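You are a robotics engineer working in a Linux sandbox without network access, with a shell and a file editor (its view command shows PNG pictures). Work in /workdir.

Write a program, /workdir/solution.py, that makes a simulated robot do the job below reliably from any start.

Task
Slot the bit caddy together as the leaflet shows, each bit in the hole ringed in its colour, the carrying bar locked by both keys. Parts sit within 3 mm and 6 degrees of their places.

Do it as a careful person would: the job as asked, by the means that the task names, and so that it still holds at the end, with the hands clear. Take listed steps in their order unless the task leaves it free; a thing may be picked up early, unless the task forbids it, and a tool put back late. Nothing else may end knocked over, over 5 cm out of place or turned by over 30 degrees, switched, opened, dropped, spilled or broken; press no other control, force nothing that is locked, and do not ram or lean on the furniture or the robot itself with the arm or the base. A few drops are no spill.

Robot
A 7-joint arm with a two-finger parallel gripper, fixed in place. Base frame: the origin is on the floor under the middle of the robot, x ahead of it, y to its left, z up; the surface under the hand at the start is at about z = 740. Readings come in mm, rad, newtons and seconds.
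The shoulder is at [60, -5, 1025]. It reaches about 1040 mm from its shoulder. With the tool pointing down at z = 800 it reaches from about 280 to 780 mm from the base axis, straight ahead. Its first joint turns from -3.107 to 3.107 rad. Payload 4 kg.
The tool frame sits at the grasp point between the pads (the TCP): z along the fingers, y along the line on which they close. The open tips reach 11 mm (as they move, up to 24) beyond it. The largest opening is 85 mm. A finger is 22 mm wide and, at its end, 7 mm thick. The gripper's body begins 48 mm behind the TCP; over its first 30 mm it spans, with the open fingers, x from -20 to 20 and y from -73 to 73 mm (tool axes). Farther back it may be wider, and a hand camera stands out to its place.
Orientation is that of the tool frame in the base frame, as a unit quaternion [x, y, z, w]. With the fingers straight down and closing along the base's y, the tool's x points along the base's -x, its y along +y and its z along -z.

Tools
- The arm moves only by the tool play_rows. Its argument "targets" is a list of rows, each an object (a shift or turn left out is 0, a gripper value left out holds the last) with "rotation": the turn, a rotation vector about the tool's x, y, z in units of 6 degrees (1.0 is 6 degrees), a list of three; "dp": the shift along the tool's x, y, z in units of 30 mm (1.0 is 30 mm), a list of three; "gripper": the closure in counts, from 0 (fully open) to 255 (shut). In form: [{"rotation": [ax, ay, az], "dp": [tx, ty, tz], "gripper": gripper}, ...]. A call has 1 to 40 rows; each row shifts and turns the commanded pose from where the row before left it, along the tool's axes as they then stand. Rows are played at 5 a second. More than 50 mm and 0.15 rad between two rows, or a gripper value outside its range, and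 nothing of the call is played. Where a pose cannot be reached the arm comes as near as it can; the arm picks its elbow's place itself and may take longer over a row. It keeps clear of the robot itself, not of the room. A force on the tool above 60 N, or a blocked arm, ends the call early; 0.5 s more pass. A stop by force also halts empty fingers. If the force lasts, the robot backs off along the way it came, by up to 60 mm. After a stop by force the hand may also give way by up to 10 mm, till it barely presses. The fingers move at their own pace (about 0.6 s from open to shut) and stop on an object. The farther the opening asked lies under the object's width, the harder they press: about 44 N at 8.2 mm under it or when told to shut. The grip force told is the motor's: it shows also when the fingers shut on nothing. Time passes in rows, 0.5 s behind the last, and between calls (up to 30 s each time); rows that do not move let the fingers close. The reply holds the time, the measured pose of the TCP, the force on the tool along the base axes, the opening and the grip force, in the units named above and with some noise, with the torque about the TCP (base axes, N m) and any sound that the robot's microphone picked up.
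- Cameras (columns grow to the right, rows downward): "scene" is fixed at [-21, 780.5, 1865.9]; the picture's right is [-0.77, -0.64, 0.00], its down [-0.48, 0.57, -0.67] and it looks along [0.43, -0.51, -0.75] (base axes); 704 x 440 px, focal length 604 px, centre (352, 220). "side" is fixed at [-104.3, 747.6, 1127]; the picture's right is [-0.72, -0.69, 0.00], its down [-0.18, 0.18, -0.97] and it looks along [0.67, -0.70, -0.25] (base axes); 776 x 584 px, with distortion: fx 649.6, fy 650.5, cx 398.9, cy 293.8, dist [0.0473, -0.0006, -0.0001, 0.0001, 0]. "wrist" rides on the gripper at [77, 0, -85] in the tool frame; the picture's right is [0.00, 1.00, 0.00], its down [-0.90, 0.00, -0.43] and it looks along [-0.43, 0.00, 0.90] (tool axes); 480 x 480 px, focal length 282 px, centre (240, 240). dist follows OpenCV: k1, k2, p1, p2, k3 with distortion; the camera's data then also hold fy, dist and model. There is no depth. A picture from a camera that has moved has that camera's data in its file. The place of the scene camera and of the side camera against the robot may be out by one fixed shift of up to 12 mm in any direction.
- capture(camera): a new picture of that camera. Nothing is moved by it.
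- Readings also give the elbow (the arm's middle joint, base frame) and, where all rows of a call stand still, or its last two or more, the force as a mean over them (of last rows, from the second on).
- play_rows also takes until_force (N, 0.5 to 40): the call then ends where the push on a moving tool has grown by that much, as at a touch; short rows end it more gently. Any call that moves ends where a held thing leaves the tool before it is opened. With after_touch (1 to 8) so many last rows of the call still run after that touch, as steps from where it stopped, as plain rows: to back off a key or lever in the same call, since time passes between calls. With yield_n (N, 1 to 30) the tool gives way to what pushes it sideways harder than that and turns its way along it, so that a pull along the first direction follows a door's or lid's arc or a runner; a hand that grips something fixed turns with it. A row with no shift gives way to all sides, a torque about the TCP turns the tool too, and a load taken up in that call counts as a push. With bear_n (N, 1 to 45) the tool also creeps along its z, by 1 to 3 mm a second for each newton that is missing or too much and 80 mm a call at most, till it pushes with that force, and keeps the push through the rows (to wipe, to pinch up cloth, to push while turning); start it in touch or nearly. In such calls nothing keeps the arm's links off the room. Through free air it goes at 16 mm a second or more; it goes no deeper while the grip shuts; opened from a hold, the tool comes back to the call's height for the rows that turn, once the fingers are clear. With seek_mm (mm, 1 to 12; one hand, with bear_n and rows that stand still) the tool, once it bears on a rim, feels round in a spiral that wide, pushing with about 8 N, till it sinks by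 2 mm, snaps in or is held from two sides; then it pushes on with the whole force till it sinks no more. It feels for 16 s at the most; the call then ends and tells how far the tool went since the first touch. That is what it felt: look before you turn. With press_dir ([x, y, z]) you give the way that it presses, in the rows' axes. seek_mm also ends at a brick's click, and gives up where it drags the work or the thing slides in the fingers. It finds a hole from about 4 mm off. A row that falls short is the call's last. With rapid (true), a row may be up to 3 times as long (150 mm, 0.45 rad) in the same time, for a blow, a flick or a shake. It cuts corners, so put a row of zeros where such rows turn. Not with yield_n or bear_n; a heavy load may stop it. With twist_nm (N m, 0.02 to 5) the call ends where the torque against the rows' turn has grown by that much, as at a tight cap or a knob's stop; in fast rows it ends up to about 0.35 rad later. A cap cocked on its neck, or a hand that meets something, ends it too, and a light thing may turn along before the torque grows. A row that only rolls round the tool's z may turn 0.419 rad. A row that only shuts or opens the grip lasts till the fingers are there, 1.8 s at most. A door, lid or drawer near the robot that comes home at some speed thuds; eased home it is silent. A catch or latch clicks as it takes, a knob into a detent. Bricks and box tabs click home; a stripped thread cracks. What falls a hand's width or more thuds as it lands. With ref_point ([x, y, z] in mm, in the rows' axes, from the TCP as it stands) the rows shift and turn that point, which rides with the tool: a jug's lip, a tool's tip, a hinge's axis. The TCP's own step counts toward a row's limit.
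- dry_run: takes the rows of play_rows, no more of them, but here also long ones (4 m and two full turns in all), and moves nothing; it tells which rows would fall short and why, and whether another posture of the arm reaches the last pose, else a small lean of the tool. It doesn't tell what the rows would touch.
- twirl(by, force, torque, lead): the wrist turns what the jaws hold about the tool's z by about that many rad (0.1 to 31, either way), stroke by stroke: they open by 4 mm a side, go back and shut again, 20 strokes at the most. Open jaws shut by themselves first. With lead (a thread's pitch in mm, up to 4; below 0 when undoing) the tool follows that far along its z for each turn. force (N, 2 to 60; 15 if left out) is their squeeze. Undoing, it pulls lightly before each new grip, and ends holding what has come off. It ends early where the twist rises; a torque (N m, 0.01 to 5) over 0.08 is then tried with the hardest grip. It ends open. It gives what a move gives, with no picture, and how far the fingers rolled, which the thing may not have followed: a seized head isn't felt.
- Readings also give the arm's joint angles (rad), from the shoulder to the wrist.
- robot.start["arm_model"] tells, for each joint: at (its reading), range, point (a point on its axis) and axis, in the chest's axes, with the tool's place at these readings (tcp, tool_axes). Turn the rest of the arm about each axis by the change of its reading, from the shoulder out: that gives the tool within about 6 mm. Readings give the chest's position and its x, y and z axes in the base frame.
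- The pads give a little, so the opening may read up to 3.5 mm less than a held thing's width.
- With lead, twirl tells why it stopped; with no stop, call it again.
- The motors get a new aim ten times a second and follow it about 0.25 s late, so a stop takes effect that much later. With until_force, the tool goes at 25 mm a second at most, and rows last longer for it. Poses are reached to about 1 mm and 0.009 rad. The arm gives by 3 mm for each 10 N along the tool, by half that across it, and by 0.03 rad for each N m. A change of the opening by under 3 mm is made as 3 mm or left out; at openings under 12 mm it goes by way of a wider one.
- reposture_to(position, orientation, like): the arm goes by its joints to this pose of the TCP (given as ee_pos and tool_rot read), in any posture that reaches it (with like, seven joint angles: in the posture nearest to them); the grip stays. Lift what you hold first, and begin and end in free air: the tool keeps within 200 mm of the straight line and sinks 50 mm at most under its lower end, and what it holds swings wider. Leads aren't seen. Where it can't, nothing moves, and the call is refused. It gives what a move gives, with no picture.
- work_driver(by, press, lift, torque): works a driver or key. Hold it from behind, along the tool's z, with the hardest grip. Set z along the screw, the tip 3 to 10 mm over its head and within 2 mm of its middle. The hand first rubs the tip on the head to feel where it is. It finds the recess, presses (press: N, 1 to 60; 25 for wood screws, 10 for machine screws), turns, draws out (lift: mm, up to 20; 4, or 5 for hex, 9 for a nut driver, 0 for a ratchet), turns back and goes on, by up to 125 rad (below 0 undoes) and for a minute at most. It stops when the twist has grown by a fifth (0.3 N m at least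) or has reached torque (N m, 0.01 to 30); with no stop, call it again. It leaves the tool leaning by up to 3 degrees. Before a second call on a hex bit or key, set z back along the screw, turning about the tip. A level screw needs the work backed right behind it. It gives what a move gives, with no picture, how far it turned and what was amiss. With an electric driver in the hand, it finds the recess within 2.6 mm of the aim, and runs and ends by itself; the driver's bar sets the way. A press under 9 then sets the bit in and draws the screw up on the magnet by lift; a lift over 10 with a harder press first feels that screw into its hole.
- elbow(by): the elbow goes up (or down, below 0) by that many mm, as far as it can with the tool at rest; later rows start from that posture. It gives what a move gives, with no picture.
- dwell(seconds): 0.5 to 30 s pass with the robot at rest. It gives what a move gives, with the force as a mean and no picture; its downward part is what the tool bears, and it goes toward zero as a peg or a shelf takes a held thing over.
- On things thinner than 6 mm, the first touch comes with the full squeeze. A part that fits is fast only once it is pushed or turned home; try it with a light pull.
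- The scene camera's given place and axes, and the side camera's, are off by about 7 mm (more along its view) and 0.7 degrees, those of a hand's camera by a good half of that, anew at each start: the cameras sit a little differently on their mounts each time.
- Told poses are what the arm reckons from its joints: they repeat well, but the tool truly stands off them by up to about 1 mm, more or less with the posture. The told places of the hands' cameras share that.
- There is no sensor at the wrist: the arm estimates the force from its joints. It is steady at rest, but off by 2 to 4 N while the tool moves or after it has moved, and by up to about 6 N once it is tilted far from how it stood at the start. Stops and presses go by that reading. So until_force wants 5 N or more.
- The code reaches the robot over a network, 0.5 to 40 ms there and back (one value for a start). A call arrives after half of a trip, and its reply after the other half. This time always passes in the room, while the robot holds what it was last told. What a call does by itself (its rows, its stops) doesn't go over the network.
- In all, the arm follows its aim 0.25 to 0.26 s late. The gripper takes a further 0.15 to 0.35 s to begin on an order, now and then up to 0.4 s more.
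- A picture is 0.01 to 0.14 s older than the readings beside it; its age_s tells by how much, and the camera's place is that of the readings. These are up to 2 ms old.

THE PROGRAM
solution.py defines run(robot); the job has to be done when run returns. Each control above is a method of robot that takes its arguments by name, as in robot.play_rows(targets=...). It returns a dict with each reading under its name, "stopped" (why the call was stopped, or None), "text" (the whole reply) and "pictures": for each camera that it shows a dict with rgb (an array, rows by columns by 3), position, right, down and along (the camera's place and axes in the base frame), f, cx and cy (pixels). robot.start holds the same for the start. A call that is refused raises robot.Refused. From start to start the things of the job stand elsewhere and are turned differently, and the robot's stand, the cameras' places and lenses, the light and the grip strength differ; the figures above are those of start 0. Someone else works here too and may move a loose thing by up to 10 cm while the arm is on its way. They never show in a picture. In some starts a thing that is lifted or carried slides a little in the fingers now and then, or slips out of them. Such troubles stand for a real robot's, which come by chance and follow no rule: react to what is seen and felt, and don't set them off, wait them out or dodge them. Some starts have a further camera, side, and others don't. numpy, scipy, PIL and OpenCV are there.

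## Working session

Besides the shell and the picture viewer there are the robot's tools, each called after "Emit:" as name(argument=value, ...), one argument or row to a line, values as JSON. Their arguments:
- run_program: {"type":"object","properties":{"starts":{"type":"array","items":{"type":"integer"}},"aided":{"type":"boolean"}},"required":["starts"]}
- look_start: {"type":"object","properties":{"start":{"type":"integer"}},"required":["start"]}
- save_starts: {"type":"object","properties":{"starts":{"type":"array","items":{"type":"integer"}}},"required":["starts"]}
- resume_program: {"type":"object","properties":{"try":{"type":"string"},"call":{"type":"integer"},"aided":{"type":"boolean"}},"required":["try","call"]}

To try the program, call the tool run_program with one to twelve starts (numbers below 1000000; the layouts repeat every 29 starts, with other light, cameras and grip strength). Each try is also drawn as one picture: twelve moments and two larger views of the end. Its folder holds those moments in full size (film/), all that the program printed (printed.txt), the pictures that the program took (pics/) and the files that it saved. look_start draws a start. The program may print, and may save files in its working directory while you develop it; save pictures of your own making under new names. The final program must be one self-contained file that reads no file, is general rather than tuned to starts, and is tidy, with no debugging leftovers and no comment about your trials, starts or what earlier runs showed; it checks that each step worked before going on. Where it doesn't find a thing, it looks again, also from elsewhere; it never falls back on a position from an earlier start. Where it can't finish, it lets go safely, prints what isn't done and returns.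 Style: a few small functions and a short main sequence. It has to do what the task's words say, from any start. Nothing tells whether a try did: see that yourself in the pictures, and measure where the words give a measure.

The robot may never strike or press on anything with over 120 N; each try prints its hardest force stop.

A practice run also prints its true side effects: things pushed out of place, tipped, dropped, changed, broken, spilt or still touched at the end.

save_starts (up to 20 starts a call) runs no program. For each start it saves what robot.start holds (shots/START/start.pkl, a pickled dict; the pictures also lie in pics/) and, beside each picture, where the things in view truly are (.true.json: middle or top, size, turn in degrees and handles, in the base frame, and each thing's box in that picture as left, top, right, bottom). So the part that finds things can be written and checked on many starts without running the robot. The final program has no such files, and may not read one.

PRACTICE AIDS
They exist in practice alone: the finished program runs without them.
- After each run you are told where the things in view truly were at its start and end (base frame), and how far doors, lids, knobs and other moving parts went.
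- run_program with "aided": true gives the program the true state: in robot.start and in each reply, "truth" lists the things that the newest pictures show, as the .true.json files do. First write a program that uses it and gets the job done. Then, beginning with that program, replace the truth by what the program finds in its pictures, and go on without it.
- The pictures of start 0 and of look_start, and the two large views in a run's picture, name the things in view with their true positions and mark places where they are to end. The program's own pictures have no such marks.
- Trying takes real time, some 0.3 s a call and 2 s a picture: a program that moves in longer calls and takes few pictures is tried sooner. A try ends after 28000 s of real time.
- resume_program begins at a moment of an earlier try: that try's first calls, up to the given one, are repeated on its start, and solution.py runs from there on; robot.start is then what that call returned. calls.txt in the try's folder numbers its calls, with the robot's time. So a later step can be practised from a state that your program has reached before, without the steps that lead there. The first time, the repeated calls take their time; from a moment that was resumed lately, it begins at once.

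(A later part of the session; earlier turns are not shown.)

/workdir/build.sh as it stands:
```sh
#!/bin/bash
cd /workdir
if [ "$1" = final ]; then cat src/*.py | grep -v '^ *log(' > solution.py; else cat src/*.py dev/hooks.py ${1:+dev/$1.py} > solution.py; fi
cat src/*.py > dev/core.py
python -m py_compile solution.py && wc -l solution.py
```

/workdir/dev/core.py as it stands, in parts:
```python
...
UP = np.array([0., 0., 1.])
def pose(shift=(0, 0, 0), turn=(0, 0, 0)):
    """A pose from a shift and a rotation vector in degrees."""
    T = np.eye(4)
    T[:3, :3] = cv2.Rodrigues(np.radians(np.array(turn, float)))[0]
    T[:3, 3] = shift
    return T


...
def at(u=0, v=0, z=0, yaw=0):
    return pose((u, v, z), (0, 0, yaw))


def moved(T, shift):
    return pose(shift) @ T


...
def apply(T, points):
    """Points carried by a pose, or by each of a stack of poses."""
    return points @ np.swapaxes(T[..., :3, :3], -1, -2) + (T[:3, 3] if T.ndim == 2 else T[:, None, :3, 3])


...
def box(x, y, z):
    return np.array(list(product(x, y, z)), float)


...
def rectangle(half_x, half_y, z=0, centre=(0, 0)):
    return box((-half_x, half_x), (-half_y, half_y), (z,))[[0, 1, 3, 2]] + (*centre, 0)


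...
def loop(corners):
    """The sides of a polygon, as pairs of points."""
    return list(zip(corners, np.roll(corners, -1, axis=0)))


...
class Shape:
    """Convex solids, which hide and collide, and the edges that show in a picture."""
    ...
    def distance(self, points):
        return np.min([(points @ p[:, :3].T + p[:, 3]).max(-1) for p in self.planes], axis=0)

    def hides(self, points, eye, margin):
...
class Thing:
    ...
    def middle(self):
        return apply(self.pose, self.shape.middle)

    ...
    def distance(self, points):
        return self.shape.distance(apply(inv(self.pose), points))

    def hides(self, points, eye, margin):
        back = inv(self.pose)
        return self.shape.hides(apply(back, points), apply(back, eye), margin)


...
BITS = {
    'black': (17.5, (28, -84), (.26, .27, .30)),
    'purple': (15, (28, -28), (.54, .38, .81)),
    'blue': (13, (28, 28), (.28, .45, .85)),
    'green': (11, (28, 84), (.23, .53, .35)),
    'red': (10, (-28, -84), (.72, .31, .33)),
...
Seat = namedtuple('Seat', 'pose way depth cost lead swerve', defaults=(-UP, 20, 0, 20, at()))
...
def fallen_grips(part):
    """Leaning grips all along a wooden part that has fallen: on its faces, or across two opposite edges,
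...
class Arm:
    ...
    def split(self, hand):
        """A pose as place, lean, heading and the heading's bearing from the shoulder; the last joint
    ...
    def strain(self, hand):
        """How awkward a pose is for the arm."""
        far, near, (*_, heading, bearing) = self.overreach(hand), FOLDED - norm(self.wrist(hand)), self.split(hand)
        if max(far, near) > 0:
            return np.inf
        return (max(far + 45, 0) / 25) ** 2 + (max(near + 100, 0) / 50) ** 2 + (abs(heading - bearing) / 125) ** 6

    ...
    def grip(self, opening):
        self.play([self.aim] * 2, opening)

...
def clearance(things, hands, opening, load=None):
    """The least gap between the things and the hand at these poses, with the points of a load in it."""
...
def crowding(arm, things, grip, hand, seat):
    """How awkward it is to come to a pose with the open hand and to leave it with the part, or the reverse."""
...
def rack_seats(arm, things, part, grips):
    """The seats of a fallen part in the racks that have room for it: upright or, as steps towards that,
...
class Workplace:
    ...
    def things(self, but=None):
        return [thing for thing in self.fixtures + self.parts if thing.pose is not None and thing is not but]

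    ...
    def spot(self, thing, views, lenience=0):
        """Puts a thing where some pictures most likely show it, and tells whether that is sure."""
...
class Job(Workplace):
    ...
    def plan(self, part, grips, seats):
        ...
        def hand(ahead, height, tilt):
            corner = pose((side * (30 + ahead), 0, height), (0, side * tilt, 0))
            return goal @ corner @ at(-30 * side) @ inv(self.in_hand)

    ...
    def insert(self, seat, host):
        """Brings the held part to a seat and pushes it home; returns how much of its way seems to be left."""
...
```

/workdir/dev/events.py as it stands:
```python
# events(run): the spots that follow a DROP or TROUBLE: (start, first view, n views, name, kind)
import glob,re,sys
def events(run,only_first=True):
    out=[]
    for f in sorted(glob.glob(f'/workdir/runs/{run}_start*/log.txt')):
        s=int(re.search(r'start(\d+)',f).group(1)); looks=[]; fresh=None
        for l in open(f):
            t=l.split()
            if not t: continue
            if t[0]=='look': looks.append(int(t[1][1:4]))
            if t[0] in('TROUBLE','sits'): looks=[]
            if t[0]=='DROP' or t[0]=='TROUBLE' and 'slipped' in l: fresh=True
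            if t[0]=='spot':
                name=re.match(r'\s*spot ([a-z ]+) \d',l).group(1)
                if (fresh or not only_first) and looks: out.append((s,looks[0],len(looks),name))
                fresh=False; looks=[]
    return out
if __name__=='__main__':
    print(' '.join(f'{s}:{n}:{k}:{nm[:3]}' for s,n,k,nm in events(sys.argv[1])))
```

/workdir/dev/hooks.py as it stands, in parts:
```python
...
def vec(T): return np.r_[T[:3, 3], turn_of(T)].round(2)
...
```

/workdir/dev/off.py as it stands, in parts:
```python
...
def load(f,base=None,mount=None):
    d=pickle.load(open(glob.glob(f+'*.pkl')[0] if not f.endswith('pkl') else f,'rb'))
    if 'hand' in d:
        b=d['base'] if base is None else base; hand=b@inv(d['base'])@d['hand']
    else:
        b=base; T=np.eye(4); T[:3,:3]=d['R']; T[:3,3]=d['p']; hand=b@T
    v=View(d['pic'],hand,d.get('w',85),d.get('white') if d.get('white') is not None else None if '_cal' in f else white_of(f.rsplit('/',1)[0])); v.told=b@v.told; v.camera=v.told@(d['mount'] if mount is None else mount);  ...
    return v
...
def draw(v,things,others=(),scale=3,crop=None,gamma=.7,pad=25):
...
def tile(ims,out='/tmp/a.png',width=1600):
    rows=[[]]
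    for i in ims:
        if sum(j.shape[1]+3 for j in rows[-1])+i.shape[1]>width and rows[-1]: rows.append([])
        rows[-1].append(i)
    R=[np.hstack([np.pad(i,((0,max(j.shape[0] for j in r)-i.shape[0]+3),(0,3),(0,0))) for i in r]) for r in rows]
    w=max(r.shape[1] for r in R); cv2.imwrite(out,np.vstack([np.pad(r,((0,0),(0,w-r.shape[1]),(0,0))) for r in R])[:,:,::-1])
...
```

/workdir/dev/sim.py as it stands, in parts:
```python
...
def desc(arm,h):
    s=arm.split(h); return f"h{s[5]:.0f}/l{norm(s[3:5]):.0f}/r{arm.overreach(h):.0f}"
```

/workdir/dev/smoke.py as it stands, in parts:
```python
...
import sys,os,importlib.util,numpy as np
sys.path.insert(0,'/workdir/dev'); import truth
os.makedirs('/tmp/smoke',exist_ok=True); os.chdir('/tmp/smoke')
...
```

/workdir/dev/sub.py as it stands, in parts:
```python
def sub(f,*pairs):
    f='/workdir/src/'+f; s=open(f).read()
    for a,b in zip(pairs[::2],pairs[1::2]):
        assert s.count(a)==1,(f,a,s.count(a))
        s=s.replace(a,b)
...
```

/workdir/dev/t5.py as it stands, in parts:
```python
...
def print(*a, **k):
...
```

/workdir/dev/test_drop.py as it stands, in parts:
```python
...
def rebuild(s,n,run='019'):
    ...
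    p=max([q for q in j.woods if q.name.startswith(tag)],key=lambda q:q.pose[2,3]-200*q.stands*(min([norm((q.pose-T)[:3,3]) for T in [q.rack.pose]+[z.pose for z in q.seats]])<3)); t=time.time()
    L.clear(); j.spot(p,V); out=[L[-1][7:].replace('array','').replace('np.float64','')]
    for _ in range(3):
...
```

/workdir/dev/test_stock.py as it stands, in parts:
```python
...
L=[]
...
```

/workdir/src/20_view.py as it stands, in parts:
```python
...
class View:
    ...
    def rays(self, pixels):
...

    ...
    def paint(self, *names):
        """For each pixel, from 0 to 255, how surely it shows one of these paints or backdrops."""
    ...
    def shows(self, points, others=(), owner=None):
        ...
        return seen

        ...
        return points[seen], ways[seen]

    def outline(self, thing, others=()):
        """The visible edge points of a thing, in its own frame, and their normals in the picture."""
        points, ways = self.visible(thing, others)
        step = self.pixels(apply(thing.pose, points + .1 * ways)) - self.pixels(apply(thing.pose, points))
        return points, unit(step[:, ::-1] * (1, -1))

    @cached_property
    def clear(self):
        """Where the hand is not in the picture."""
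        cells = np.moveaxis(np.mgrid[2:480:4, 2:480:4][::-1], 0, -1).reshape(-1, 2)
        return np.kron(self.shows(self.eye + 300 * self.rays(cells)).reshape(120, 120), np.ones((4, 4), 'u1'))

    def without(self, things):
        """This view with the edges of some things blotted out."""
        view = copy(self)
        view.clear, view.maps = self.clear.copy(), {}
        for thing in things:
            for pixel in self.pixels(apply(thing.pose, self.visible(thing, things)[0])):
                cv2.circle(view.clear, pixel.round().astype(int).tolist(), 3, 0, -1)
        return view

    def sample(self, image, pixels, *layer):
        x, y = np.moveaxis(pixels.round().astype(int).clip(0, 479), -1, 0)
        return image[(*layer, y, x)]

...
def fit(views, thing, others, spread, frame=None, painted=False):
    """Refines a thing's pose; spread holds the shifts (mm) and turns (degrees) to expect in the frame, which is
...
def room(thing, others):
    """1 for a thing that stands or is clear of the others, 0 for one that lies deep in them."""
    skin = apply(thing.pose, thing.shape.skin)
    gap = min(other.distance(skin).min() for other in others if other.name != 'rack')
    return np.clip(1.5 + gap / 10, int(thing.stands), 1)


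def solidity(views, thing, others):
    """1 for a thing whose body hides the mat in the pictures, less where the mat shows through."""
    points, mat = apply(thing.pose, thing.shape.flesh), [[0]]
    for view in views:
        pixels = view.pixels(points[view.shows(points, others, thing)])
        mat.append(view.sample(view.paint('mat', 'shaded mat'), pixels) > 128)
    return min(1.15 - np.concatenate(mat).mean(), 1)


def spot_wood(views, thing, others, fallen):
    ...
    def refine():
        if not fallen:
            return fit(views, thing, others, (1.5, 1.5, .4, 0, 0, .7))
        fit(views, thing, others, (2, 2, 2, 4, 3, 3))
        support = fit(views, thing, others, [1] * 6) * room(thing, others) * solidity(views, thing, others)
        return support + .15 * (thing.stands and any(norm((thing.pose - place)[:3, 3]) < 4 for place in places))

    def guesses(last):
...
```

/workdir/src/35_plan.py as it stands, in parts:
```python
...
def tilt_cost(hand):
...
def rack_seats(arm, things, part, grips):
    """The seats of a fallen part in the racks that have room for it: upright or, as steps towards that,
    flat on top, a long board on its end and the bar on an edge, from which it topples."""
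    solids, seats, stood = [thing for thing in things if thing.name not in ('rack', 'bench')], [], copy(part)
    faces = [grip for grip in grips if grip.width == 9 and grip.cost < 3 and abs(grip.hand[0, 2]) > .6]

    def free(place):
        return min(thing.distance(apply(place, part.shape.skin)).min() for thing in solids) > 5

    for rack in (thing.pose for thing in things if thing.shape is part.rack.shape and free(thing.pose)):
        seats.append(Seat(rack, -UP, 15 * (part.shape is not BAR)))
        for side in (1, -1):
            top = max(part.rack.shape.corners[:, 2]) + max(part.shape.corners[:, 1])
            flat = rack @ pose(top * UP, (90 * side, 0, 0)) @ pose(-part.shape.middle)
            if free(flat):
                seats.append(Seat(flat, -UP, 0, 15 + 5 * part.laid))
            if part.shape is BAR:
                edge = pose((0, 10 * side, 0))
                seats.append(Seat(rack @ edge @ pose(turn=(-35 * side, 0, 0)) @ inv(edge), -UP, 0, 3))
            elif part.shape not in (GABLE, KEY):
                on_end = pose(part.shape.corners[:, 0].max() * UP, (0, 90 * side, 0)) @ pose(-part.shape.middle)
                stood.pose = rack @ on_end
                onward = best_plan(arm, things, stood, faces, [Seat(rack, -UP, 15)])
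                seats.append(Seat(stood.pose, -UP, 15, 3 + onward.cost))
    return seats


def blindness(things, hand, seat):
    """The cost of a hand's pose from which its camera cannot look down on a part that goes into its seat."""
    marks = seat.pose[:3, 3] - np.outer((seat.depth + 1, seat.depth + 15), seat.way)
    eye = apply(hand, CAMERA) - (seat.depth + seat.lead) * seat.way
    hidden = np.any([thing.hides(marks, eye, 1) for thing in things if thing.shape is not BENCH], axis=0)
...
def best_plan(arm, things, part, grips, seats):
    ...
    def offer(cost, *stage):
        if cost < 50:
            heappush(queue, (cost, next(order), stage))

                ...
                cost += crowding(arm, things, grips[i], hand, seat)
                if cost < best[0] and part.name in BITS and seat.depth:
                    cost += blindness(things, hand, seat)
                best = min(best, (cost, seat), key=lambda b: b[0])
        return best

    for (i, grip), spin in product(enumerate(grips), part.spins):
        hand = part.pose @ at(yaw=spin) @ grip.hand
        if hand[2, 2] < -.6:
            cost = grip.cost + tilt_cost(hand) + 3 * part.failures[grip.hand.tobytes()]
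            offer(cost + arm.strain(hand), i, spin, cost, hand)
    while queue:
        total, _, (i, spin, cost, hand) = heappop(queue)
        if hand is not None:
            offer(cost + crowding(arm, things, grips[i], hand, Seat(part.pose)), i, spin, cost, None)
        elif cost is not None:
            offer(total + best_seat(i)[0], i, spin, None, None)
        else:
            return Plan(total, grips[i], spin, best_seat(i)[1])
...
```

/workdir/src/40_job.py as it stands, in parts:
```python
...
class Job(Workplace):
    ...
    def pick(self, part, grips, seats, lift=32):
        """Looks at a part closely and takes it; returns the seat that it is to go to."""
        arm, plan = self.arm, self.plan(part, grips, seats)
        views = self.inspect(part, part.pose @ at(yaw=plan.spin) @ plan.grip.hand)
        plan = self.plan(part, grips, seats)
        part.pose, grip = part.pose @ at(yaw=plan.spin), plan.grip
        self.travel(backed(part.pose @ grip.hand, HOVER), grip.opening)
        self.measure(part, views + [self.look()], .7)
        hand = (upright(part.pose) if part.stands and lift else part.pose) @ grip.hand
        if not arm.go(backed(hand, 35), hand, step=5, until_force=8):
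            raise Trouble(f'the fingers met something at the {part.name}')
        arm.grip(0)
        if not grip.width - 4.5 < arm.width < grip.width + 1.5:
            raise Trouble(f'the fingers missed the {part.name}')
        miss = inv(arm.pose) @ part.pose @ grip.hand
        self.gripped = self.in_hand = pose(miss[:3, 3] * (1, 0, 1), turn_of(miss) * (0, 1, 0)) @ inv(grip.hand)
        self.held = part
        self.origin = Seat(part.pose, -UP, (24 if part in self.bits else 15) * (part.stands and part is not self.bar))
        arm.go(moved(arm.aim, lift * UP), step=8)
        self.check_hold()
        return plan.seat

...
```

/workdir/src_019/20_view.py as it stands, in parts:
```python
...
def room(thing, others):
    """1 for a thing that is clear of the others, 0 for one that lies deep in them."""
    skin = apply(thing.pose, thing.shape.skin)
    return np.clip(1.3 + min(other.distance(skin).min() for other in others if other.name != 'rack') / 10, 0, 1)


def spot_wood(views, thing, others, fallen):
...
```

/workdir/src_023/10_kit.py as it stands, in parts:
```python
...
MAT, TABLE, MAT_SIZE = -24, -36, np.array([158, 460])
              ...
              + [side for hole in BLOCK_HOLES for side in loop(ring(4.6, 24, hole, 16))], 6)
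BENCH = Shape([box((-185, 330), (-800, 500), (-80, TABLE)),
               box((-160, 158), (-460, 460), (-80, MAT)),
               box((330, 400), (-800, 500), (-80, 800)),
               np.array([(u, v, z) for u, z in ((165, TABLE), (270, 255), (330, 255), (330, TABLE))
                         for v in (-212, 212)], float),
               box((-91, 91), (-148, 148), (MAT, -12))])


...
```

```bash
cd /workdir; cp -r src src_026; cat > dev/_e.py <<'E'
import sys; sys.path.insert(0,'/workdir/dev')
from sub import sub
sub('10_kit.py', """BENCH = Shape([box((-185, 330), (-800, 500), (-80, TABLE)),
               box((-160, 158), (-460, 460), (-80, MAT)),
               box((330, 400), (-800, 500), (-80, 800)),
               np.array([(u, v, z) for u, z in ((165, TABLE), (270, 255), (330, 255), (330, TABLE))
                         for v in (-212, 212)], float),
               box((-91, 91), (-148, 148), (MAT, -12))])
""", """LEAFLET = Shape([np.array([(u, v, z) for u, z in ((165, TABLE), (270, 255), (330, 255), (330, TABLE))
                           for v in (-212, 212)], float)])
BENCH = Shape([box((-185, 330), (-800, 500), (-80, TABLE)), box((-160, 158), (-460, 460), (-80, MAT)),
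               box((330, 400), (-800, 500), (-80, 800)), box((-91, 91), (-148, 148), (MAT, -12)), LEAFLET.corners],
              loop(rectangle(*MAT_SIZE, MAT)), 3)
""")
sub('20_view.py', '''    @cached_property
    def clear(self):
        """Where the hand is not in the picture."""
        cells = np.moveaxis(np.mgrid[2:480:4, 2:480:4][::-1], 0, -1).reshape(-1, 2)
        return np.kron(self.shows(self.eye + 300 * self.rays(cells)).reshape(120, 120), np.ones((4, 4), 'u1'))

    def without(self, things):
        """This view with the edges of some things blotted out."""
        view = copy(self)
        view.clear, view.maps = self.clear.copy(), {}
''', '''    def mask(self, test):
        """Where in the picture a test holds for the far ends of the rays."""
        cells = np.moveaxis(np.mgrid[2:480:4, 2:480:4][::-1], 0, -1).reshape(-1, 2)
        return np.kron(test(self.eye + 500 * self.rays(cells)).reshape(120, 120), np.ones((4, 4), 'u1'))

    @cached_property
    def clear(self):
        """Where the hand is not in the picture."""
        return self.mask(self.shows)

    @cached_property
    def leaflet(self):
        return self.mask(lambda ends: LEAFLET.hides(ends, self.eye, 3))

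    def without(self, things):
        """This view with the leaflet and the edges of some things blotted out."""
        view = copy(self)
        view.clear, view.maps = self.clear * (1 - self.leaflet), {}
''', '''    """1 for a thing that stands or is clear of the others, 0 for one that lies deep in them."""
    skin = apply(thing.pose, thing.shape.skin)
    gap = min(other.distance(skin).min() for other in others if other.name != 'rack')
    return np.clip(1.5 + gap / 10, int(thing.stands), 1)
''', '''    """1 for a thing that is clear of the others, 0 for one that lies deep in them."""
    skin = apply(thing.pose, thing.shape.skin)
    gap = min(other.distance(skin).min() for other in others if other.name != 'rack')
    return np.clip(1.5 + gap / 10, 0, 1)
''', '''    """1 for a thing whose body hides the mat in the pictures, less where the mat shows through."""
    points, mat = apply(thing.pose, thing.shape.flesh), [[0]]
    for view in views:
        pixels = view.pixels(points[view.shows(points, others, thing)])
        mat.append(view.sample(view.paint('mat', 'shaded mat'), pixels) > 128)
    return min(1.15 - np.concatenate(mat).mean(), 1)
''', '''    """1 for a thing whose body hides the mat and the leaflet in the pictures, less where they show through."""
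    points, through = apply(thing.pose, thing.shape.flesh), [[0]]
    for view in views:
        pixels = view.pixels(points[view.shows(points, others, thing)])
        backdrop = np.maximum(view.paint('mat', 'shaded mat'), view.leaflet * view.paint('white', 'plate'))
        through.append(view.sample(backdrop, pixels) > 128)
    return min(1.15 - np.concatenate(through).mean(), 1)
''', '''        support = fit(views, thing, others, [1] * 6) * room(thing, others) * solidity(views, thing, others)
        return support + .15 * (thing.stands and any(norm((thing.pose - place)[:3, 3]) < 4 for place in places))
''', '''        support = fit(views, thing, others, [1] * 6) * solidity(views, thing, others)
        lodged = thing.stands and any(norm(apply(inv(place), thing.pose[:3, 3]) / (20, 3, 4)) < 1 for place in places)
        return support + .15 if lodged else support * room(thing, others)
''')
E
python dev/_e.py; ./build.sh t5; cat > dev/test_spot.py <<'E'
from test_drop import *
import os
TN={'gable':'gable end','tenoned rail':'tenoned rail','side rail':'long side rail','divider':'cross divider'}
def setup(run,s,n,k,tag):
    V=[get(s,i,run)[0] for i in range(n+k-4,n+k)]; j,_=rebuild(s,n+k-4,run)
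    p=max([q for q in j.woods if q.name.startswith(tag)],key=lambda q:q.pose[2,3]-200*q.stands*(min([norm((q.pose-T)[:3,3]) for T in [q.rack.pose]+[z.pose for z in q.seats]])<3))
    for q in j.woods:
        q.home=q is not p and any(norm((q.pose-z.pose)[:3,3])<3 for z in q.seats)
    return j,V,p
def error(j,V,p):
    c=p.shape.corners; c=apply(p.pose,(c.min(0)+c.max(0))/2)
    T=[apply(j.arm.base,np.array(t['centre'],float)) for v in V for t in v.d['truth'] or [] if t['name']==TN.get(p.name)]
    return min([norm(c-t) for t in T],default=-1)
if __name__=='__main__':
  run=sys.argv[1]
  for a in sys.argv[2:]:
    s,n,k,tag=a.split(':'); j,V,p=setup(run,int(s),int(n),int(k),tag); t=time.time(); L.clear(); j.spot(p,V)
    sup=float(L[-1].split('(')[0].split()[-1]); e=error(j,V,p)
    pickle.dump(p.pose,open(f'/tmp/spot_{run}_{s}_{n}.pk','wb'))
    print(a,sup,'err',round(e),p.middle.round(),p.pose[:3,2].round(1),f'{time.time()-t:.0f}s','BAD' if e>5 or sup<.8 else '',flush=True)
E
cd dev; E=($(python events.py 026)); (OMP_NUM_THREADS=1 python test_spot.py 026 ${E[@]:0:12} > /tmp/o1 2>&1 &  OMP_NUM_THREADS=1 python test_spot.py 026 ${E[@]:12} > /tmp/o2 2>&1; wait); cat /tmp/o1 /tmp/o2
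```

```text
1771 solution.py
410:12:4:gab 0.85 err 2 [-23.  11.   6.] [ 0. -1.  0.] 27s 
411:26:4:ten 0.9 err 1 [-1.  0. 26.] [ 0. -0.  1.] 26s 
413:26:4:ten 0.88 err 1 [88. -1.  0.] [-0.4 -0.   0.9] 26s 
413:41:4:ten 1.1 err 1 [-55. 371.   1.] [ 0. -0.  1.] 1s 
413:57:4:sid 0.85 err 0 [ 96. 284. -10.] [ 0.9 -0.  -0.4] 31s 
413:86:4:sid 0.91 err 1 [153. 312. -13.] [ 0.7 -0.  -0.7] 31s 
413:145:4:div 1.13 err 1 [  1. -56.  21.] [ 0. -0.  1.] 4s 
413:161:4:div 0.96 err 1 [-46. 232.  -3.] [ 0. -0.  1.] 23s 
415:26:4:ten 0.9 err 2 [74.  3. 25.] [0. 0. 1.] 25s 
415:42:4:sid 0.98 err 2 [ 46. 313.  -9.] [-0.9 -0.  -0.5] 26s 
415:61:5:sid 0.98 err 2 [134.   1.  -4.] [ 1.  0. -0.] 1s 
415:98:4:div 0.91 err 2 [-66. 229.  -8.] [-0.   0.8 -0.6] 22s 
415:115:4:div 0.86 err 1 [-53. 230.   2.] [ 0.   0.9 -0.5] 24s 
415:136:4:div 0.96 err 2 [-66. 261.  -4.] [ 0. -1. -0.] 25s 
417:19:4:gab 0.88 err 2 [-16. 133.   6.] [ 0. -1.  0.] 27s 
417:79:4:sid 0.9 err 1 [ 46. 191.  10.] [-0.3  1.  -0. ] 32s 
417:102:4:sid 0.63 err 1 [111. 196. -11.] [ 0.4 -0.9 -0. ] 31s BAD
417:138:4:div 0.95 err 1 [-71. 226.  -5.] [-0.1  1.  -0. ] 24s 
417:159:4:div 0.91 err 1 [  3. -12.  51.] [ 0.1 -0.1  1. ] 23s 
419:12:4:gab 0.88 err 2 [-23.  -3.   6.] [-0. -1.  0.] 26s 
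421:19:4:gab 0.51 err 9 [-14. 175.  58.] [ 0.  -0.7  0.7] 25s BAD
424:12:4:gab 0.85 err 2 [-50. 109.   6.] [-0.2 -1.   0. ] 24s 
426:26:4:ten 0.83 err 3 [ 1.  0. 23.] [ 0. -0.  1.] 23s 
430:19:4:gab 0.85 err 4 [-64. 425.  36.] [-0. -0.  1.] 25s 
```

```bash
cd /workdir/dev; cat > _v.py <<'E'
from test_spot import *
j,V,p=setup('026',417,102,4,'sid'); p.pose=pickle.load(open('/tmp/spot_026_417_102.pk','rb')); O=j.things(p)
print(fit(V,p,O,[1]*6),solidity(V,p,O),room(p,O),vec(p.pose))
ims=[draw(v,[p],O,scale=1,crop=(0,120,480,480)) for v in V[:2]]
j,V,p=setup('026',421,19,4,'gab'); p.pose=pickle.load(open('/tmp/spot_026_421_19.pk','rb')); O=j.things(p)
ims+=[draw(v,[p],O,scale=1,crop=(0,120,480,480)) for v in V[:2]]
tile(ims,width=1000)
E
python _v.py
cat > test_rec.py <<'E'
from test_spot import *
run=sys.argv[1]
for a in sys.argv[2:]:
    s,n,k,tag=a.split(':'); j,V,p=setup(run,int(s),int(n),int(k),tag); t=time.time(); p.pose=pickle.load(open(f'/tmp/spot_{run}_{s}_{n}.pk','rb')); out=[str(p.middle.round())+str(p.pose[:3,2].round(1))]
    for _ in range(4):
        if p.stands:
            try: out.append(f'slot {j.plan(p,p.grips,p.seats).cost:.0f}'); break
            except Trouble: out.append('cramped')
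        g=fallen_grips(p); S=rack_seats(j.arm,j.things(p),p,g)
        try: pl=j.plan(p,g,S)
        except Trouble: out.append('NONE'); break
        out.append(f"{pl.cost:.0f}w{pl.grip.width:.0f}x{pl.grip.hand[0,3]:.0f}:{desc(j.arm,p.pose@at(yaw=pl.spin)@pl.grip.hand)}>{desc(j.arm,pl.seat.pose@pl.grip.hand)}"); p.pose=pl.seat.pose; p.laid+=not pl.seat.depth
    print(a,' '.join(out),f'{time.time()-t:.0f}s',flush=True)
E
E=($(python events.py 026)); (OMP_NUM_THREADS=1 python test_rec.py 026 ${E[@]:0:12} > /tmp/o1 2>&1 &  OMP_NUM_THREADS=1 python test_rec.py 026 ${E[@]:12} > /tmp/o2 2>&1; wait); cat /tmp/o1 /tmp/o2
```

```text
0.9459041731066461 1 0.6678294895914206 [103.3  214.48 -10.93  87.1   24.23  11.08]
410:12:4:gab [-23.  11.   6.][ 0. -1.  0.] 2w70x0:h-90/l45/r-240>h90/l45/r-236 slot 1 0s
411:26:4:ten [-1.  0. 26.][ 0. -0.  1.] slot 1 0s
413:26:4:ten [88. -1.  0.][-0.4 -0.   0.9] 4w9x-18:h-86/l24/r-309>h0/l0/r-252 slot 1 1s
413:41:4:ten [-55. 371.   1.][ 0. -0.  1.] slot 1 0s
413:57:4:sid [ 96. 284. -10.][ 0.9 -0.  -0.4] NONE 1s
413:86:4:sid [153. 312. -13.][ 0.7 -0.  -0.7] NONE 1s
413:145:4:div [  1. -56.  21.][ 0. -0.  1.] slot 4 0s
413:161:4:div [-46. 232.  -3.][ 0. -0.  1.] slot 3 0s
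415:26:4:ten [74.  3. 25.][0. 0. 1.] slot 1 0s
415:42:4:sid [ 46. 313.  -9.][-0.9 -0.  -0.5] 26w41x44:h92/l17/r-126>h-90/l12/r-116 9w40x23:h90/l15/r-49>h0/l75/r-303 3w9x-35:h-90/l45/r-103>h0/l45/r-300 slot 2 14s
415:61:5:sid [134.   1.  -4.][ 1.  0. -0.] 10w40x23:h90/l15/r-43>h0/l75/r-303 3w9x-35:h-90/l45/r-103>h0/l45/r-300 slot 2 9s
415:98:4:div [-66. 229.  -8.][-0.   0.8 -0.6] NONE 2s
415:115:4:div [-53. 230.   2.][ 0.   0.9 -0.5] 19w40x-63:h2/l35/r-206>h180/l75/r-307 3w9x-35:h-90/l45/r-111>h0/l45/r-300 slot 3 7s
415:136:4:div [-66. 261.  -4.][ 0. -1. -0.] 25w41x18:h0/l11/r-170>h0/l12/r-53 10w40x26:h0/l45/r-248>h-90/l45/r-209 3w9x-1:h0/l45/r-246>h-90/l45/r-52 slot 4 15s
417:19:4:gab [-16. 133.   6.][ 0. -1.  0.] 2w70x0:h-89/l44/r-236>h90/l45/r-255 slot 0 0s
417:79:4:sid [ 46. 191.  10.][-0.3  1.  -0. ] 9w40x13:h15/l7/r-106>h90/l75/r-279 4w9x35:h0/l45/r-254>h180/l45/r-273 slot 2 6s
417:102:4:sid [111. 196. -11.][ 0.4 -0.9 -0. ] 10w40x20:h23/l22/r-224>h-90/l60/r-273 4w9x35:h0/l45/r-254>h180/l45/r-273 slot 2 4s
417:138:4:div [-71. 226.  -5.][-0.1  1.  -0. ] 19w40x-73:h4/l15/r-241>h0/l15/r-117 9w40x-26:h180/l45/r-270>h0/l45/r-285 4w9x-1:h90/l45/r-163>h-90/l45/r-101 slot 4 17s
417:159:4:div [  3. -12.  51.][ 0.1 -0.1  1. ] 2w9x-4:h-1/l8/r-224>h0/l10/r-294 slot 3 2s
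419:12:4:gab [-23.  -3.   6.][-0. -1.  0.] 2w70x-0:h-90/l30/r-155>h90/l60/r-239 slot 1 0s
421:19:4:gab [-14. 175.  58.][ 0.  -0.7  0.7] 1w70x0:h-90/l3/r-150>h90/l45/r-208 slot 0 0s
424:12:4:gab [-50. 109.   6.][-0.2 -1.   0. ] 2w70x0:h-99/l44/r-324>h90/l45/r-236 slot 1 0s
426:26:4:ten [ 1.  0. 23.][ 0. -0.  1.] slot 1 0s
430:19:4:gab [-64. 425.  36.][-0. -0.  1.] slot 1 0s
```

View /tmp/a.png

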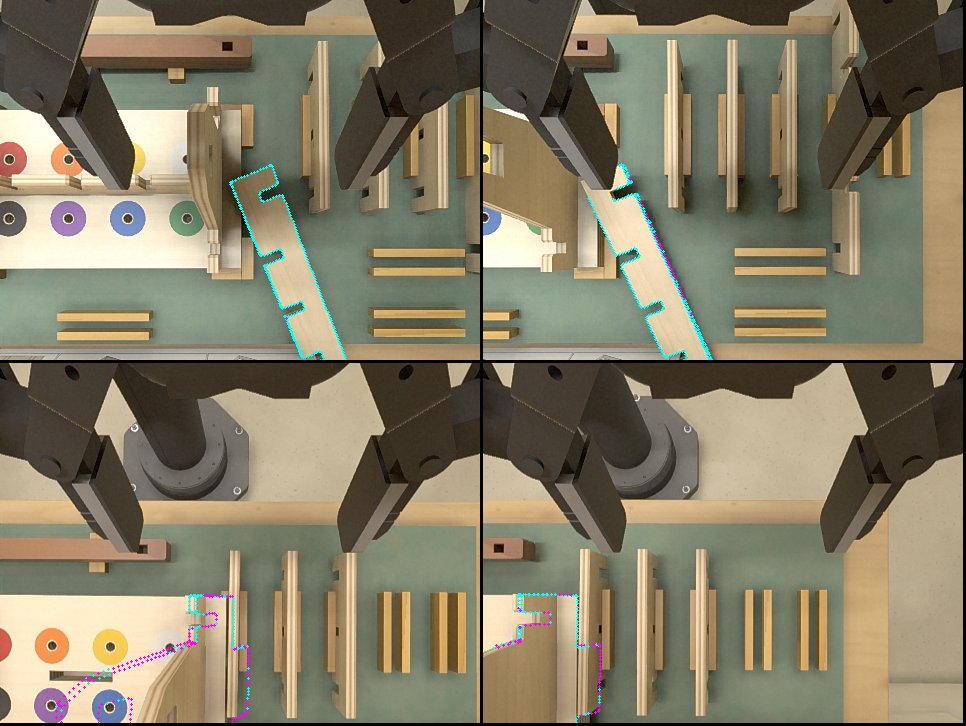

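```bash
cd /workdir/dev; cat > _v.py <<'E'
from test_spot import *
j,V=rebuild(413,116,'026')
for t in j.things(): 
    if t.name in('side rail','tenoned rail','gable'): print(t.name,vec(t.pose))
p=[q for q in j.woods if q.name=='side rail' and q.stands][0]; O=j.things(p)
for g in p.grips[:16:2]:
  for spin in (0,180):
    h=p.pose@at(yaw=spin)@g.hand
    print(round(j.arm.strain(h),1),round(crowding(j.arm,O,g,h,Seat(p.pose)),1),[ (round(j.arm.strain(s.pose@at(yaw=k)@g.hand),1),round(crowding(j.arm,O,g,s.pose@at(yaw=k)@g.hand,s),1)) for s in p.seats for k in (0,180)])
E
python _v.py | sed 's/np.float64//g' | head -14; sed -n 405,420p ../runs/026_start413/log.txt | cut -c1-150
```

```text
gable [   0. -112.  -20.    0.    0.    0.]
gable [  0. 112. -20.   0.   0.   0.]
tenoned rail [  0.   0. -20.  -0.  -0. -90.]
side rail [ 70.6  311.6  -23.06  -0.22  -0.13  89.94]
side rail [139.28 312.58   1.12 103.48 100.9   36.3 ]
0.0 0.7 [((0.3), (0.5)), ((0.0), (0.3))]
0.5 1.1 [((0.3), (0.5)), ((0.0), (0.3))]
0.0 0.7 [((0.3), (0.4)), ((0.0), (0.2))]
0.5 1.1 [((0.3), (0.4)), ((0.0), (0.2))]
0.0 0.7 [((0.3), (0.4)), ((0.0), (0.1))]
0.5 1.1 [((0.3), (0.4)), ((0.0), (0.1))]
0.0 0.7 [((0.3), (0.4)), ((0.0), (0.1))]
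0.5 1.2 [((0.3), (0.4)), ((0.0), (0.1))]
0.0 0.7 [((0.4), (0.4)), ((0.1), (0.1))]
 576.7 n2 [129.3 305.8 219.1] e[-0.5  0.1 -0.2][ 0.2 -0.2 -0.1] F[-0. -0.  0.] w8.0     
 578.3 n5 [128.4 298.1 263.6] e[-1.4  0.1 -0.1][ 0.2 -0.2 -0.1] F[ 0. -1.  0.] w8.0     
 579.2 n2 [128.5 298.  263.4] e[-1.3  0.  -0.3][ 0.2 -0.2 -0.1] F[ 0. -1.  1.] w8.0     
 580.8 n2 [128.5 298.  263.4] e[-1.3  0.  -0.3][ 0.2 -0.2 -0.1] F[ 0. -1.  1.] w84.8     
 585.5 n21 [ 24.6 250.4 159.4] e[-1.5  0.1 -1.4][0.1 0.  0.1] F[ 1. -0.  1.] w84.8 q[-0.5  0.3 -0.1  1.9  0.4  0.5 -0.7]    
  look v086_side
 587.7 n8 [ 25.7 370.1 160.2] e[-0.3 -0.2 -0.6][ 0.1 -0.1  0.1] F[-0. -1.  1.] w84.8     
  look v087_side
 590.8 n12 [125.3 370.3 160.7] e[-0.8 -0.1 -0.1][ 0.1 -0.1  0.1] F[ 1. -1.  1.] w84.8 q[-0.3  0.6 -0.1  1.4  0.4  0.7 -0.8]    
  look v088_side
 593.8 n12 [125.8 249.7 161.1] e[-0.2 -0.6  0.3][-0.1 -0.1 -0.1] F[ 1. -1.  1.] w84.8 q[-0.6  0.5 -0.1  1.6  0.4  0.6 -0.6]    
  look v089_side
  spot side rail 0.91 (array([139.13, 312.49,   1.26]), array([ 0.66, -0.05, -0.75]), np.float64(36.47))
===== side rail
TROUBLE there is no room to take the side rail
 624.8 n2 [126.  249.8 161.6] e[ 0.  -0.4  0.7][-0.1 -0.  -0.1] F[ 1. -1.  1.] w84.8     
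```

```bash
cd /workdir; cat > dev/_e.py <<'E'
import sys; sys.path.insert(0,'/workdir/dev')
from sub import sub
sub('20_view.py', '''    """1 for a thing that is clear of the others, 0 for one that lies deep in them."""
    skin = apply(thing.pose, thing.shape.skin)
    gap = min(other.distance(skin).min() for other in others if other.name != 'rack')
    return np.clip(1.5 + gap / 10, 0, 1)
''', '''    """1 for a thing that is clear of the others, less for one that lies in them."""
    points = apply(thing.pose, thing.shape.flesh)
    inside = np.any([other.distance(points) < 0 for other in others if other.name != 'rack'], axis=0)
    return min(1.05 - inside.mean(), 1)
''')
sub('40_job.py', "if not grip.width - 4.5 < arm.width < grip.width + 1.5:", "if not grip.width - 4.5 < arm.width < 1.07 * grip.width + 1:")
E
python dev/_e.py; ./build.sh t5; cd dev; cat > _v.py <<'E'
from test_spot import *
for a in '413:57:4:sid 413:86:4:sid 415:98:4:div'.split():
    s,n,k,tag=a.split(':'); j,V,p=setup('026',int(s),int(n),int(k),tag); p.pose=pickle.load(open(f'/tmp/spot_026_{s}_{n}.pk','rb')); O=j.things(p)
    print(a, vec(p.pose), 'low', apply(p.pose,p.shape.corners)[:,2].min().round(1), apply(p.pose,p.shape.corners)[:,2].max().round(1))
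    R=[]
    for g in fallen_grips(p):
        for spin in p.spins:
            h=p.pose@at(yaw=spin)@g.hand
            if h[2,2]<-.35:
                gaps=[clearance([t],[h],g.opening) for t in O]; i=np.argmin(gaps)
                R.append((round(gaps[i],1),O[i].name,g.width,g.opening,round(g.hand[0,3]),round(h[2,2],2),desc(j.arm,h),round(j.arm.strain(h),1),round(g.cost+12*h[2,1]**2)))
    R.sort(key=lambda r:-r[0])
    for r in R[:7]: print('  ',*r)
    for r in [r for r in R if r[2]==9][:4]: print('   F',*r)
E
python _v.py
```

```text
1771 solution.py
413:57:4:sid [ 78.05 283.89  -1.48  88.69  87.26  54.41] low -23.3 2.7
   1.8 side rail 41 51 126 -0.97 h-91/l14/r-94 0.2 12
   1.8 side rail 41 51 126 -0.97 h89/l14/r-94 0.1 12
   -0.6 bench 9.0 14.0 138 -0.38 h70/l67/r-160 0.0 23
   -0.6 side rail 41 51 126 -0.97 h-91/l14/r-95 0.2 7
   -0.6 side rail 41 51 126 -0.97 h89/l14/r-95 0.1 7
   -0.7 bench 9.0 14.0 -138 -0.38 h-110/l67/r-160 2.1 23
   -1.0 bench 40 50 126 -1.0 h-91/l1/r-166 0.2 11
   F -0.6 bench 9.0 14.0 138 -0.38 h70/l67/r-160 0.0 23
   F -0.7 bench 9.0 14.0 -138 -0.38 h-110/l67/r-160 2.1 23
   F -1.7 rack 9.0 14.0 -93 -0.44 h-91/l64/r-344 0.7 21
   F -1.7 rack 9.0 14.0 93 -0.44 h89/l64/r-344 0.0 21
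413:86:4:sid [ 139.81  312.98    2.18 -102.51  105.19  -41.93] low -35.1 9.6
   9.5 side rail 9.0 14.0 -126 -0.75 h89/l42/r-341 0.1 18
   8.9 side rail 9.0 14.0 -93 -0.75 h89/l42/r-330 0.1 17
   8.4 side rail 9.0 14.0 -68 -0.75 h89/l42/r-320 0.0 16
   8.4 side rail 9.0 14.0 68 -0.75 h-91/l42/r-320 0.4 16
   8.4 bench 9.0 14.0 -110 -0.5 h-110/l60/r-12 3.6 17
   8.4 bench 9.0 14.0 110 -0.5 h70/l60/r-12 1.7 17
   8.4 gable 9.0 14.0 93 -0.75 h-91/l42/r-330 0.3 17
   F 9.5 side rail 9.0 14.0 -126 -0.75 h89/l42/r-341 0.1 18
   F 8.9 side rail 9.0 14.0 -93 -0.75 h89/l42/r-330 0.1 17
   F 8.4 side rail 9.0 14.0 -68 -0.75 h89/l42/r-320 0.0 16
   F 8.4 side rail 9.0 14.0 68 -0.75 h-91/l42/r-320 0.4 16
415:98:4:div [-65.86 213.11   3.87  -0.11 160.47  81.52] low -23.4 7.6
   11.7 bench 9.0 14.0 -85 -0.42 h-24/l65/r-526 inf 19
   11.7 bench 9.0 14.0 85 -0.42 h156/l65/r-526 inf 19
   5.4 bar 9.0 14.0 -80 -0.51 h-15/l59/r-473 inf 19
   5.4 bar 9.0 14.0 80 -0.51 h165/l59/r-473 inf 19
   0.7 bar 9.0 14.0 -61 -0.42 h-24/l65/r-505 inf 18
   0.7 bar 9.0 14.0 61 -0.42 h156/l65/r-505 inf 18
   0.2 bench 9.0 21.0 -80 -0.51 h-15/l59/r-472 inf 12
   F 11.7 bench 9.0 14.0 -85 -0.42 h-24/l65/r-526 inf 19
   F 11.7 bench 9.0 14.0 85 -0.42 h156/l65/r-526 inf 19
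   F 5.4 bar 9.0 14.0 -80 -0.51 h-15/l59/r-473 inf 19
   F 5.4 bar 9.0 14.0 80 -0.51 h165/l59/r-473 inf 19
```

```bash
cd /workdir; cat > dev/_e.py <<'E'
import sys; sys.path.insert(0,'/workdir/dev')
from sub import sub
sub('35_plan.py', '''    flat on top, a long board on its end and the bar on an edge, from which it topples."""''',
'''    flat on top, a long board on its end and the bar on an edge, from which it topples. Failing these,
    it is put down as it lies on the free strip of mat beyond the block."""''',
'''                seats.append(Seat(stood.pose, -UP, 15, 3 + onward.cost))
    return seats
''', '''                seats.append(Seat(stood.pose, -UP, 15, 3 + onward.cost))
    for v, yaw in product((-300, -240, -190), (90, -90)):
        place = at(122, v, 0, yaw - np.degrees(np.arctan2(*part.pose[1::-1, 0]))) @ moved(part.pose, -part.middle)
        place = moved(place, (MAT - apply(place, part.shape.corners)[:, 2].min()) * UP)
        if free(place):
            seats.append(Seat(place, -UP, 0, 22 + 5 * part.laid))
    return seats
''', '''        if hand[2, 2] < -.6:
            cost = grip.cost + tilt_cost(hand) + 3 * part.failures[grip.hand.tobytes()]
''', '''        if hand[2, 2] < (-.6 if part.name in BITS else -.45):
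            cost = grip.cost + tilt_cost(hand) + 8 * (hand[2, 2] > -.6) + 3 * part.failures[grip.hand.tobytes()]
''', "if cost < 50:", "if cost < 60:")
E
python dev/_e.py; ./build.sh t5; cd dev; python test_rec.py 026 413:57:4:sid 413:86:4:sid 415:98:4:div 415:42:4:sid 415:115:4:div; E=($(python events.py 019)); (OMP_NUM_THREADS=1 python test_spot.py 019 ${E[@]:0:8} > /tmp/o1 2>&1 &  OMP_NUM_THREADS=1 python test_spot.py 019 ${E[@]:8} > /tmp/o2 2>&1; wait); cat /tmp/o1 /tmp/o2
```

```text
1777 solution.py
413:57:4:sid [ 96. 284. -10.][ 0.9 -0.  -0.4] NONE 2s
413:86:4:sid [153. 312. -13.][ 0.7 -0.  -0.7] 45w9x68:h89/l42/r-247>h-89/l42/r-150 41w9x18:h-89/l42/r-182>h-89/l42/r-182 46w9x18:h-89/l42/r-182>h-89/l42/r-182 51w9x18:h-89/l42/r-182>h-89/l42/r-182 6s
415:98:4:div [-66. 229.  -8.][-0.   0.8 -0.6] NONE 2s
415:42:4:sid [ 46. 313.  -9.][-0.9 -0.  -0.5] 26w41x44:h92/l17/r-126>h-90/l12/r-116 9w40x23:h90/l15/r-49>h0/l75/r-303 3w9x-35:h-90/l45/r-103>h0/l45/r-300 slot 2 15s
415:115:4:div [-53. 230.   2.][ 0.   0.9 -0.5] 19w40x-63:h2/l35/r-206>h180/l75/r-307 3w9x-35:h-90/l45/r-111>h0/l45/r-300 slot 3 7s
322:63:4:div 0.92 err 1 [-46. 166. -14.] [-0.1 -1.   0.3] 23s 
322:92:4:div 0.93 err 1 [-64. 363.  -5.] [-0.3  0.9  0. ] 23s 
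326:38:4:bar 1.0 err -1 [-97. -83. -10.] [-0.6  0.   0.8] 19s 
329:40:4:sid 0.92 err 1 [74. 69. 52.] [-0.  -0.2  1. ] 32s 
329:62:4:div 0.96 err 1 [-72.  88.  56.] [-0.4 -0.   0.9] 23s 
329:96:4:div 0.89 err 1 [-89.  61.  33.] [-0.2 -1.  -0.1] 24s 
336:46:4:sid 1.12 err 1 [-56.  -0.  20.] [-0. -0.  1.] 5s 
336:76:4:div 0.94 err 2 [-65. 289.  -4.] [ 0.  1. -0.] 22s 
336:133:4:div 1.13 err 2 [-0. 56. 21.] [-0. -0.  1.] 6s 
337:20:4:gab 1.03 err 1 [-59. 424.  40.] [-0.  0.  1.] 2s 
337:35:4:bar 0.93 err -1 [-116.  -77.    2.] [-0.4  0.9  0.3] 22s 
338:28:4:bar 0.96 err -1 [-102.  -58.   -9.] [0.6 0.  0.8] 20s 
339:33:4:sid 0.93 err 2 [ 14. 149.  -6.] [-0.  -0.7  0.7] 30s 
339:76:4:div 0.93 err 2 [-56.  28.  16.] [-0.4  0.9 -0.2] 23s 
339:109:4:div 0.95 err 2 [-19. 185.  -4.] [ 0. -0.  1.] 24s 
340:35:4:sid 0.85 err 1 [-106.   74.    9.] [ 0.9  0.5 -0. ] 29s 
340:70:4:div 0.59 err 310 [ 63. -23.  31.] [-0.3  0.1  0.9] 21s BAD
```

```bash
cd /workdir/dev; E=($(python events.py 019)); (OMP_NUM_THREADS=1 python test_rec.py 019 ${E[@]:0:8} > /tmp/o1 2>&1 &  OMP_NUM_THREADS=1 python test_rec.py 019 ${E[@]:8} > /tmp/o2 2>&1; wait); cat /tmp/o1 /tmp/o2; cd ..;  awk '/DROP gab/{f=1} f' runs/026_start424/log.txt | grep -E "spot|plan|TROUBLE|T NEW|DROP|sits|RESULT|in hand|measured" | sed 's/np.float64//g; s/array//g; s/  */ /g; s/\(\.[0-9]\)[0-9]/\1/g' | uniq | cut -c1-125 | sed -n 14,60p
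```

```text
322:63:4:div [-46. 166. -14.][-0.1 -1.   0.3] 26w40x66:h-12/l33/r-125>h0/l30/r-150 8w40x-20:h0/l30/r-68>h0/l60/r-315 3w9x-35:h-90/l45/r-142>h0/l45/r-323 slot 3 15s
322:92:4:div [-64. 363.  -5.][-0.3  0.9  0. ] 12w40x10:h19/l45/r-357>h180/l45/r-279 3w9x-35:h-90/l45/r-142>h0/l45/r-323 slot 4 15s
326:38:4:bar [-97. -83. -10.][-0.6  0.   0.8] 15w20x30:h-81/l47/r-322>h-90/l30/r-294 slot 3 1s
329:40:4:sid [74. 69. 52.][-0.  -0.2  1. ] 1w9x0:h91/l14/r-149>h0/l0/r-124 slot 1 2s
329:62:4:div [-72.  88.  56.][-0.4 -0.   0.9] 2w9x4:h0/l16/r-355>h0/l10/r-170 slot 4 3s
329:96:4:div [-89.  61.  33.][-0.2 -1.  -0.1] 8w40x10:h-10/l22/r-222>h0/l45/r-252 4w9x-1:h90/l45/r-156>h-90/l45/r-93 slot 4 10s
336:46:4:sid [-56.  -0.  20.][-0. -0.  1.] slot 1 0s
336:76:4:div [-65. 289.  -4.][ 0.  1. -0.] NONE 2s
336:133:4:div [-0. 56. 21.][-0. -0.  1.] slot 4 0s
337:20:4:gab [-59. 424.  40.][-0.  0.  1.] slot 0 0s
337:35:4:bar [-116.  -77.    2.][-0.4  0.9  0.3] 10w25x18:h18/l16/r-415>h90/l30/r-201 7w20x30:h80/l45/r-397>h90/l30/r-275 slot 2 4s
338:28:4:bar [-102.  -58.   -9.][0.6 0.  0.8] 37w20x-143:h75/l54/r-17>h-90/l45/r-226 slot 2 1s
339:33:4:sid [ 14. 149.  -6.][-0.  -0.7  0.7] 19w9x-93:h179/l44/r-166>h0/l0/r-294 slot 1 2s
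339:76:4:div [-56.  28.  16.][-0.4  0.9 -0.2] 11w40x-16:h26/l12/r-361>h90/l60/r-330 3w9x-1:h0/l45/r-334>h0/l45/r-86 slot 3 8s
339:109:4:div [-19. 185.  -4.][ 0. -0.  1.] slot 7 1s
340:35:4:sid [-106.   74.    9.][ 0.9  0.5 -0. ] 9w40x-26:h118/l44/r-254>h0/l45/r-206 4w9x-35:h-90/l45/r-97>h0/l45/r-256 slot 1 14s
340:70:4:div [ 63. -23.  31.][-0.3  0.1  0.9] 12w9x44:h-90/l19/r-219>h0/l0/r-135 slot 4 3s
 measured gable 0.7 0.7 [-38.8 170.8 5.2] [-0.1 -0.9 -0. ]
TROUBLE the fingers missed the gable
 spot gable 0.8 (([-38.8, 171.5 , 4.5]), ([-0.1, -0.9, 0.0]), (122.9))
 plan 0.4 w 9 [ -4.2 0. 126.0] [ 0.1 0. -0.9] src [-59. 425. 102. 0. -10. 0. 50.] dst [ -4. 112. 106. 0. -10. 0. 23.] 20
 measured gable 0.8 0.9 [-55.1 424.8 -24.3] [0. 0. 1.]
 plan 0.4 w 9 [ -4.2 0. 126.0] [ 0.1 0. -0.9] src [-59. 425. 102. -0. -10. -0. 50.] dst [ -4. 112. 106. 0. -10. 0. 23.] 20
 measured gable 0.8 0.8 [-55.1 424.8 -24.3] [0. 0. 1.]
 in hand 0.6 [ 0.2 -0.2 -0.1 0.0 -0.1 -0.0] False
 in hand 0.7 [ 0.5 -0.5 -0.3 0.1 0. -0.0] False
 in hand 0.7 [ 0.0 0.4 -8.7 0.0 0.0 -0.0] True
 in hand 0.7 [ 0.6 -0.2 0.2 0.0 0.1 -0.1] True
 in hand 0.7 [ 0.2 -0. 0.4 0.1 0.2 -0.0] True
 in hand 0.7 [ 0.0 0.1 0.2 0.0 0.1 -0.1] True
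 in hand 0.7 [ 0.2 0.3 0.0 0.0 -0.1 -0.0] True
 in hand 0.7 [ 0.4 -0.3 0.0 0.0 -0.0 -0.0] True
 in hand 0.7 [ 0.2 0.1 -0.0 0.0 0.0 -0.0] True
 in hand 0.7 [ 0.4 0.0 0.2 0.0 0.1 -0.0] True
 in hand 0.7 [ 0.0 -0.1 -0.1 0.0 -0.1 -0.0] True
 in hand 0.7 [ 0.0 0.0 0.1 0.0 -0.1 -0.0] True
 in hand 0.7 [ 0.0 -0.3 0.1 0.0 -0.0 -0.0] True
 in hand 0.7 [ 0.0 0.3 -0.1 0.0 -0.3 -0.1] True
TROUBLE the gable does not go in
 in hand 0.6 [ 0.4 -0.2 0.1 0.0 0.0 -0.0] False
 spot gable 1.0 (([-56.3, 424.7 , -24.3]), ([ 0., -0., 1.]), (-0.1))
 plan 1.2 w 9 [ 0. 0. 124.4] [ 0. 0. -1.] src [-56. 425. 100. 0. 0. -0. 50.] dst [ 0. 112. 104. 0. -0. 0. 22.] 20
 measured gable 0.8 0.8 [-56.5 424.7 -24.7] [ 0. -0. 1.]
 plan 1.2 w 9 [ 0. 0. 124.4] [ 0. 0. -1.] src [-56. 425. 100. 0. 0. -0. 50.] dst [ 0. 112. 104. 0. -0. 0. 22.] 20
 measured gable 0.8 0.8 [-56.6 424.7 -24.7] [ 0. -0. 1.]
 in hand 0.7 [ 0.5 -0.4 0.0 0.0 -0.1 -0.0] False
 in hand 0.7 [-0.6 -0.6 -0.3 0.0 0.0 -0.0] False
 in hand 0.7 [ 1.3 0.3 -8.5 0.0 -0.7 -0.0] True
 in hand 0.7 [ 0.3 -0.1 -0.1 0.0 -0.5 -0.1] True
 in hand 0.7 [ 1.2 -0.0 -0.0 0.0 -0.9 -0.0] True
 in hand 0.6 [ 0.2 -0.1 0.1 0.0 -0.2 -0.1] True
 in hand 0.7 [ 1.7 0.3 -0.2 0.0 -1.0 -0.1 ] True
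 in hand 0.6 [ 0.4 -0.2 0.0 0.0 -0.5 -0.1] True
 in hand 0.6 [-1.4 0.1 -0.3 0.0 0.3 -0.1] True
 in hand 0.7 [ 0.7 0.1 -0.0 0.0 -0.9 -0.1] True
 in hand 0.6 [-1.1 -0.1 -0.1 0.0 0.4 -0.0] True
 in hand 0.7 [ 0.6 0.0 -0.3 0.0 -0.4 -0.1] True
 in hand 0.6 [-1.3 -0.1 -0.8 0.0 0.6 -0.2] True
 T NEW gable end [-40. 97. 5.] -8.0 90
 in hand 0.6 [ 0.9 -0.1 -0.6 0.0 -0.8 -0.1] True
TROUBLE the gable does not go in
 in hand 0.6 [-0.1 0.0 -0.1 0.0 0.2 -0.0] False
 T NEW gable end [-69. 425. 51.] 0.0 0
 spot gable 0.8 (([-68.5, 424.8, -24.2]), ([ 0., -0., 1.]), (-0.0))
```

```bash
cd /workdir; ./build.sh final; awk 'length>120' solution.py | wc -l; grep -n "log(" solution.py | grep -v "np.log" | head; python -m pyflakes solution.py 2>/dev/null | head; OMP_NUM_THREADS=1 timeout 500 python dev/smoke.py 3 2>&1 | tail -5; cp -r src src_027
```

```text
1665 solution.py
0
The caddy is complete.
end 1070 ['gab', 'gab', 'ten', 'sid', 'sid', 'div', 'div', 'div', 'bla', 'pur', 'blu', 'gre', 'red', 'ora', 'yel', 'whi', 'bar', 'key', 'key']
```

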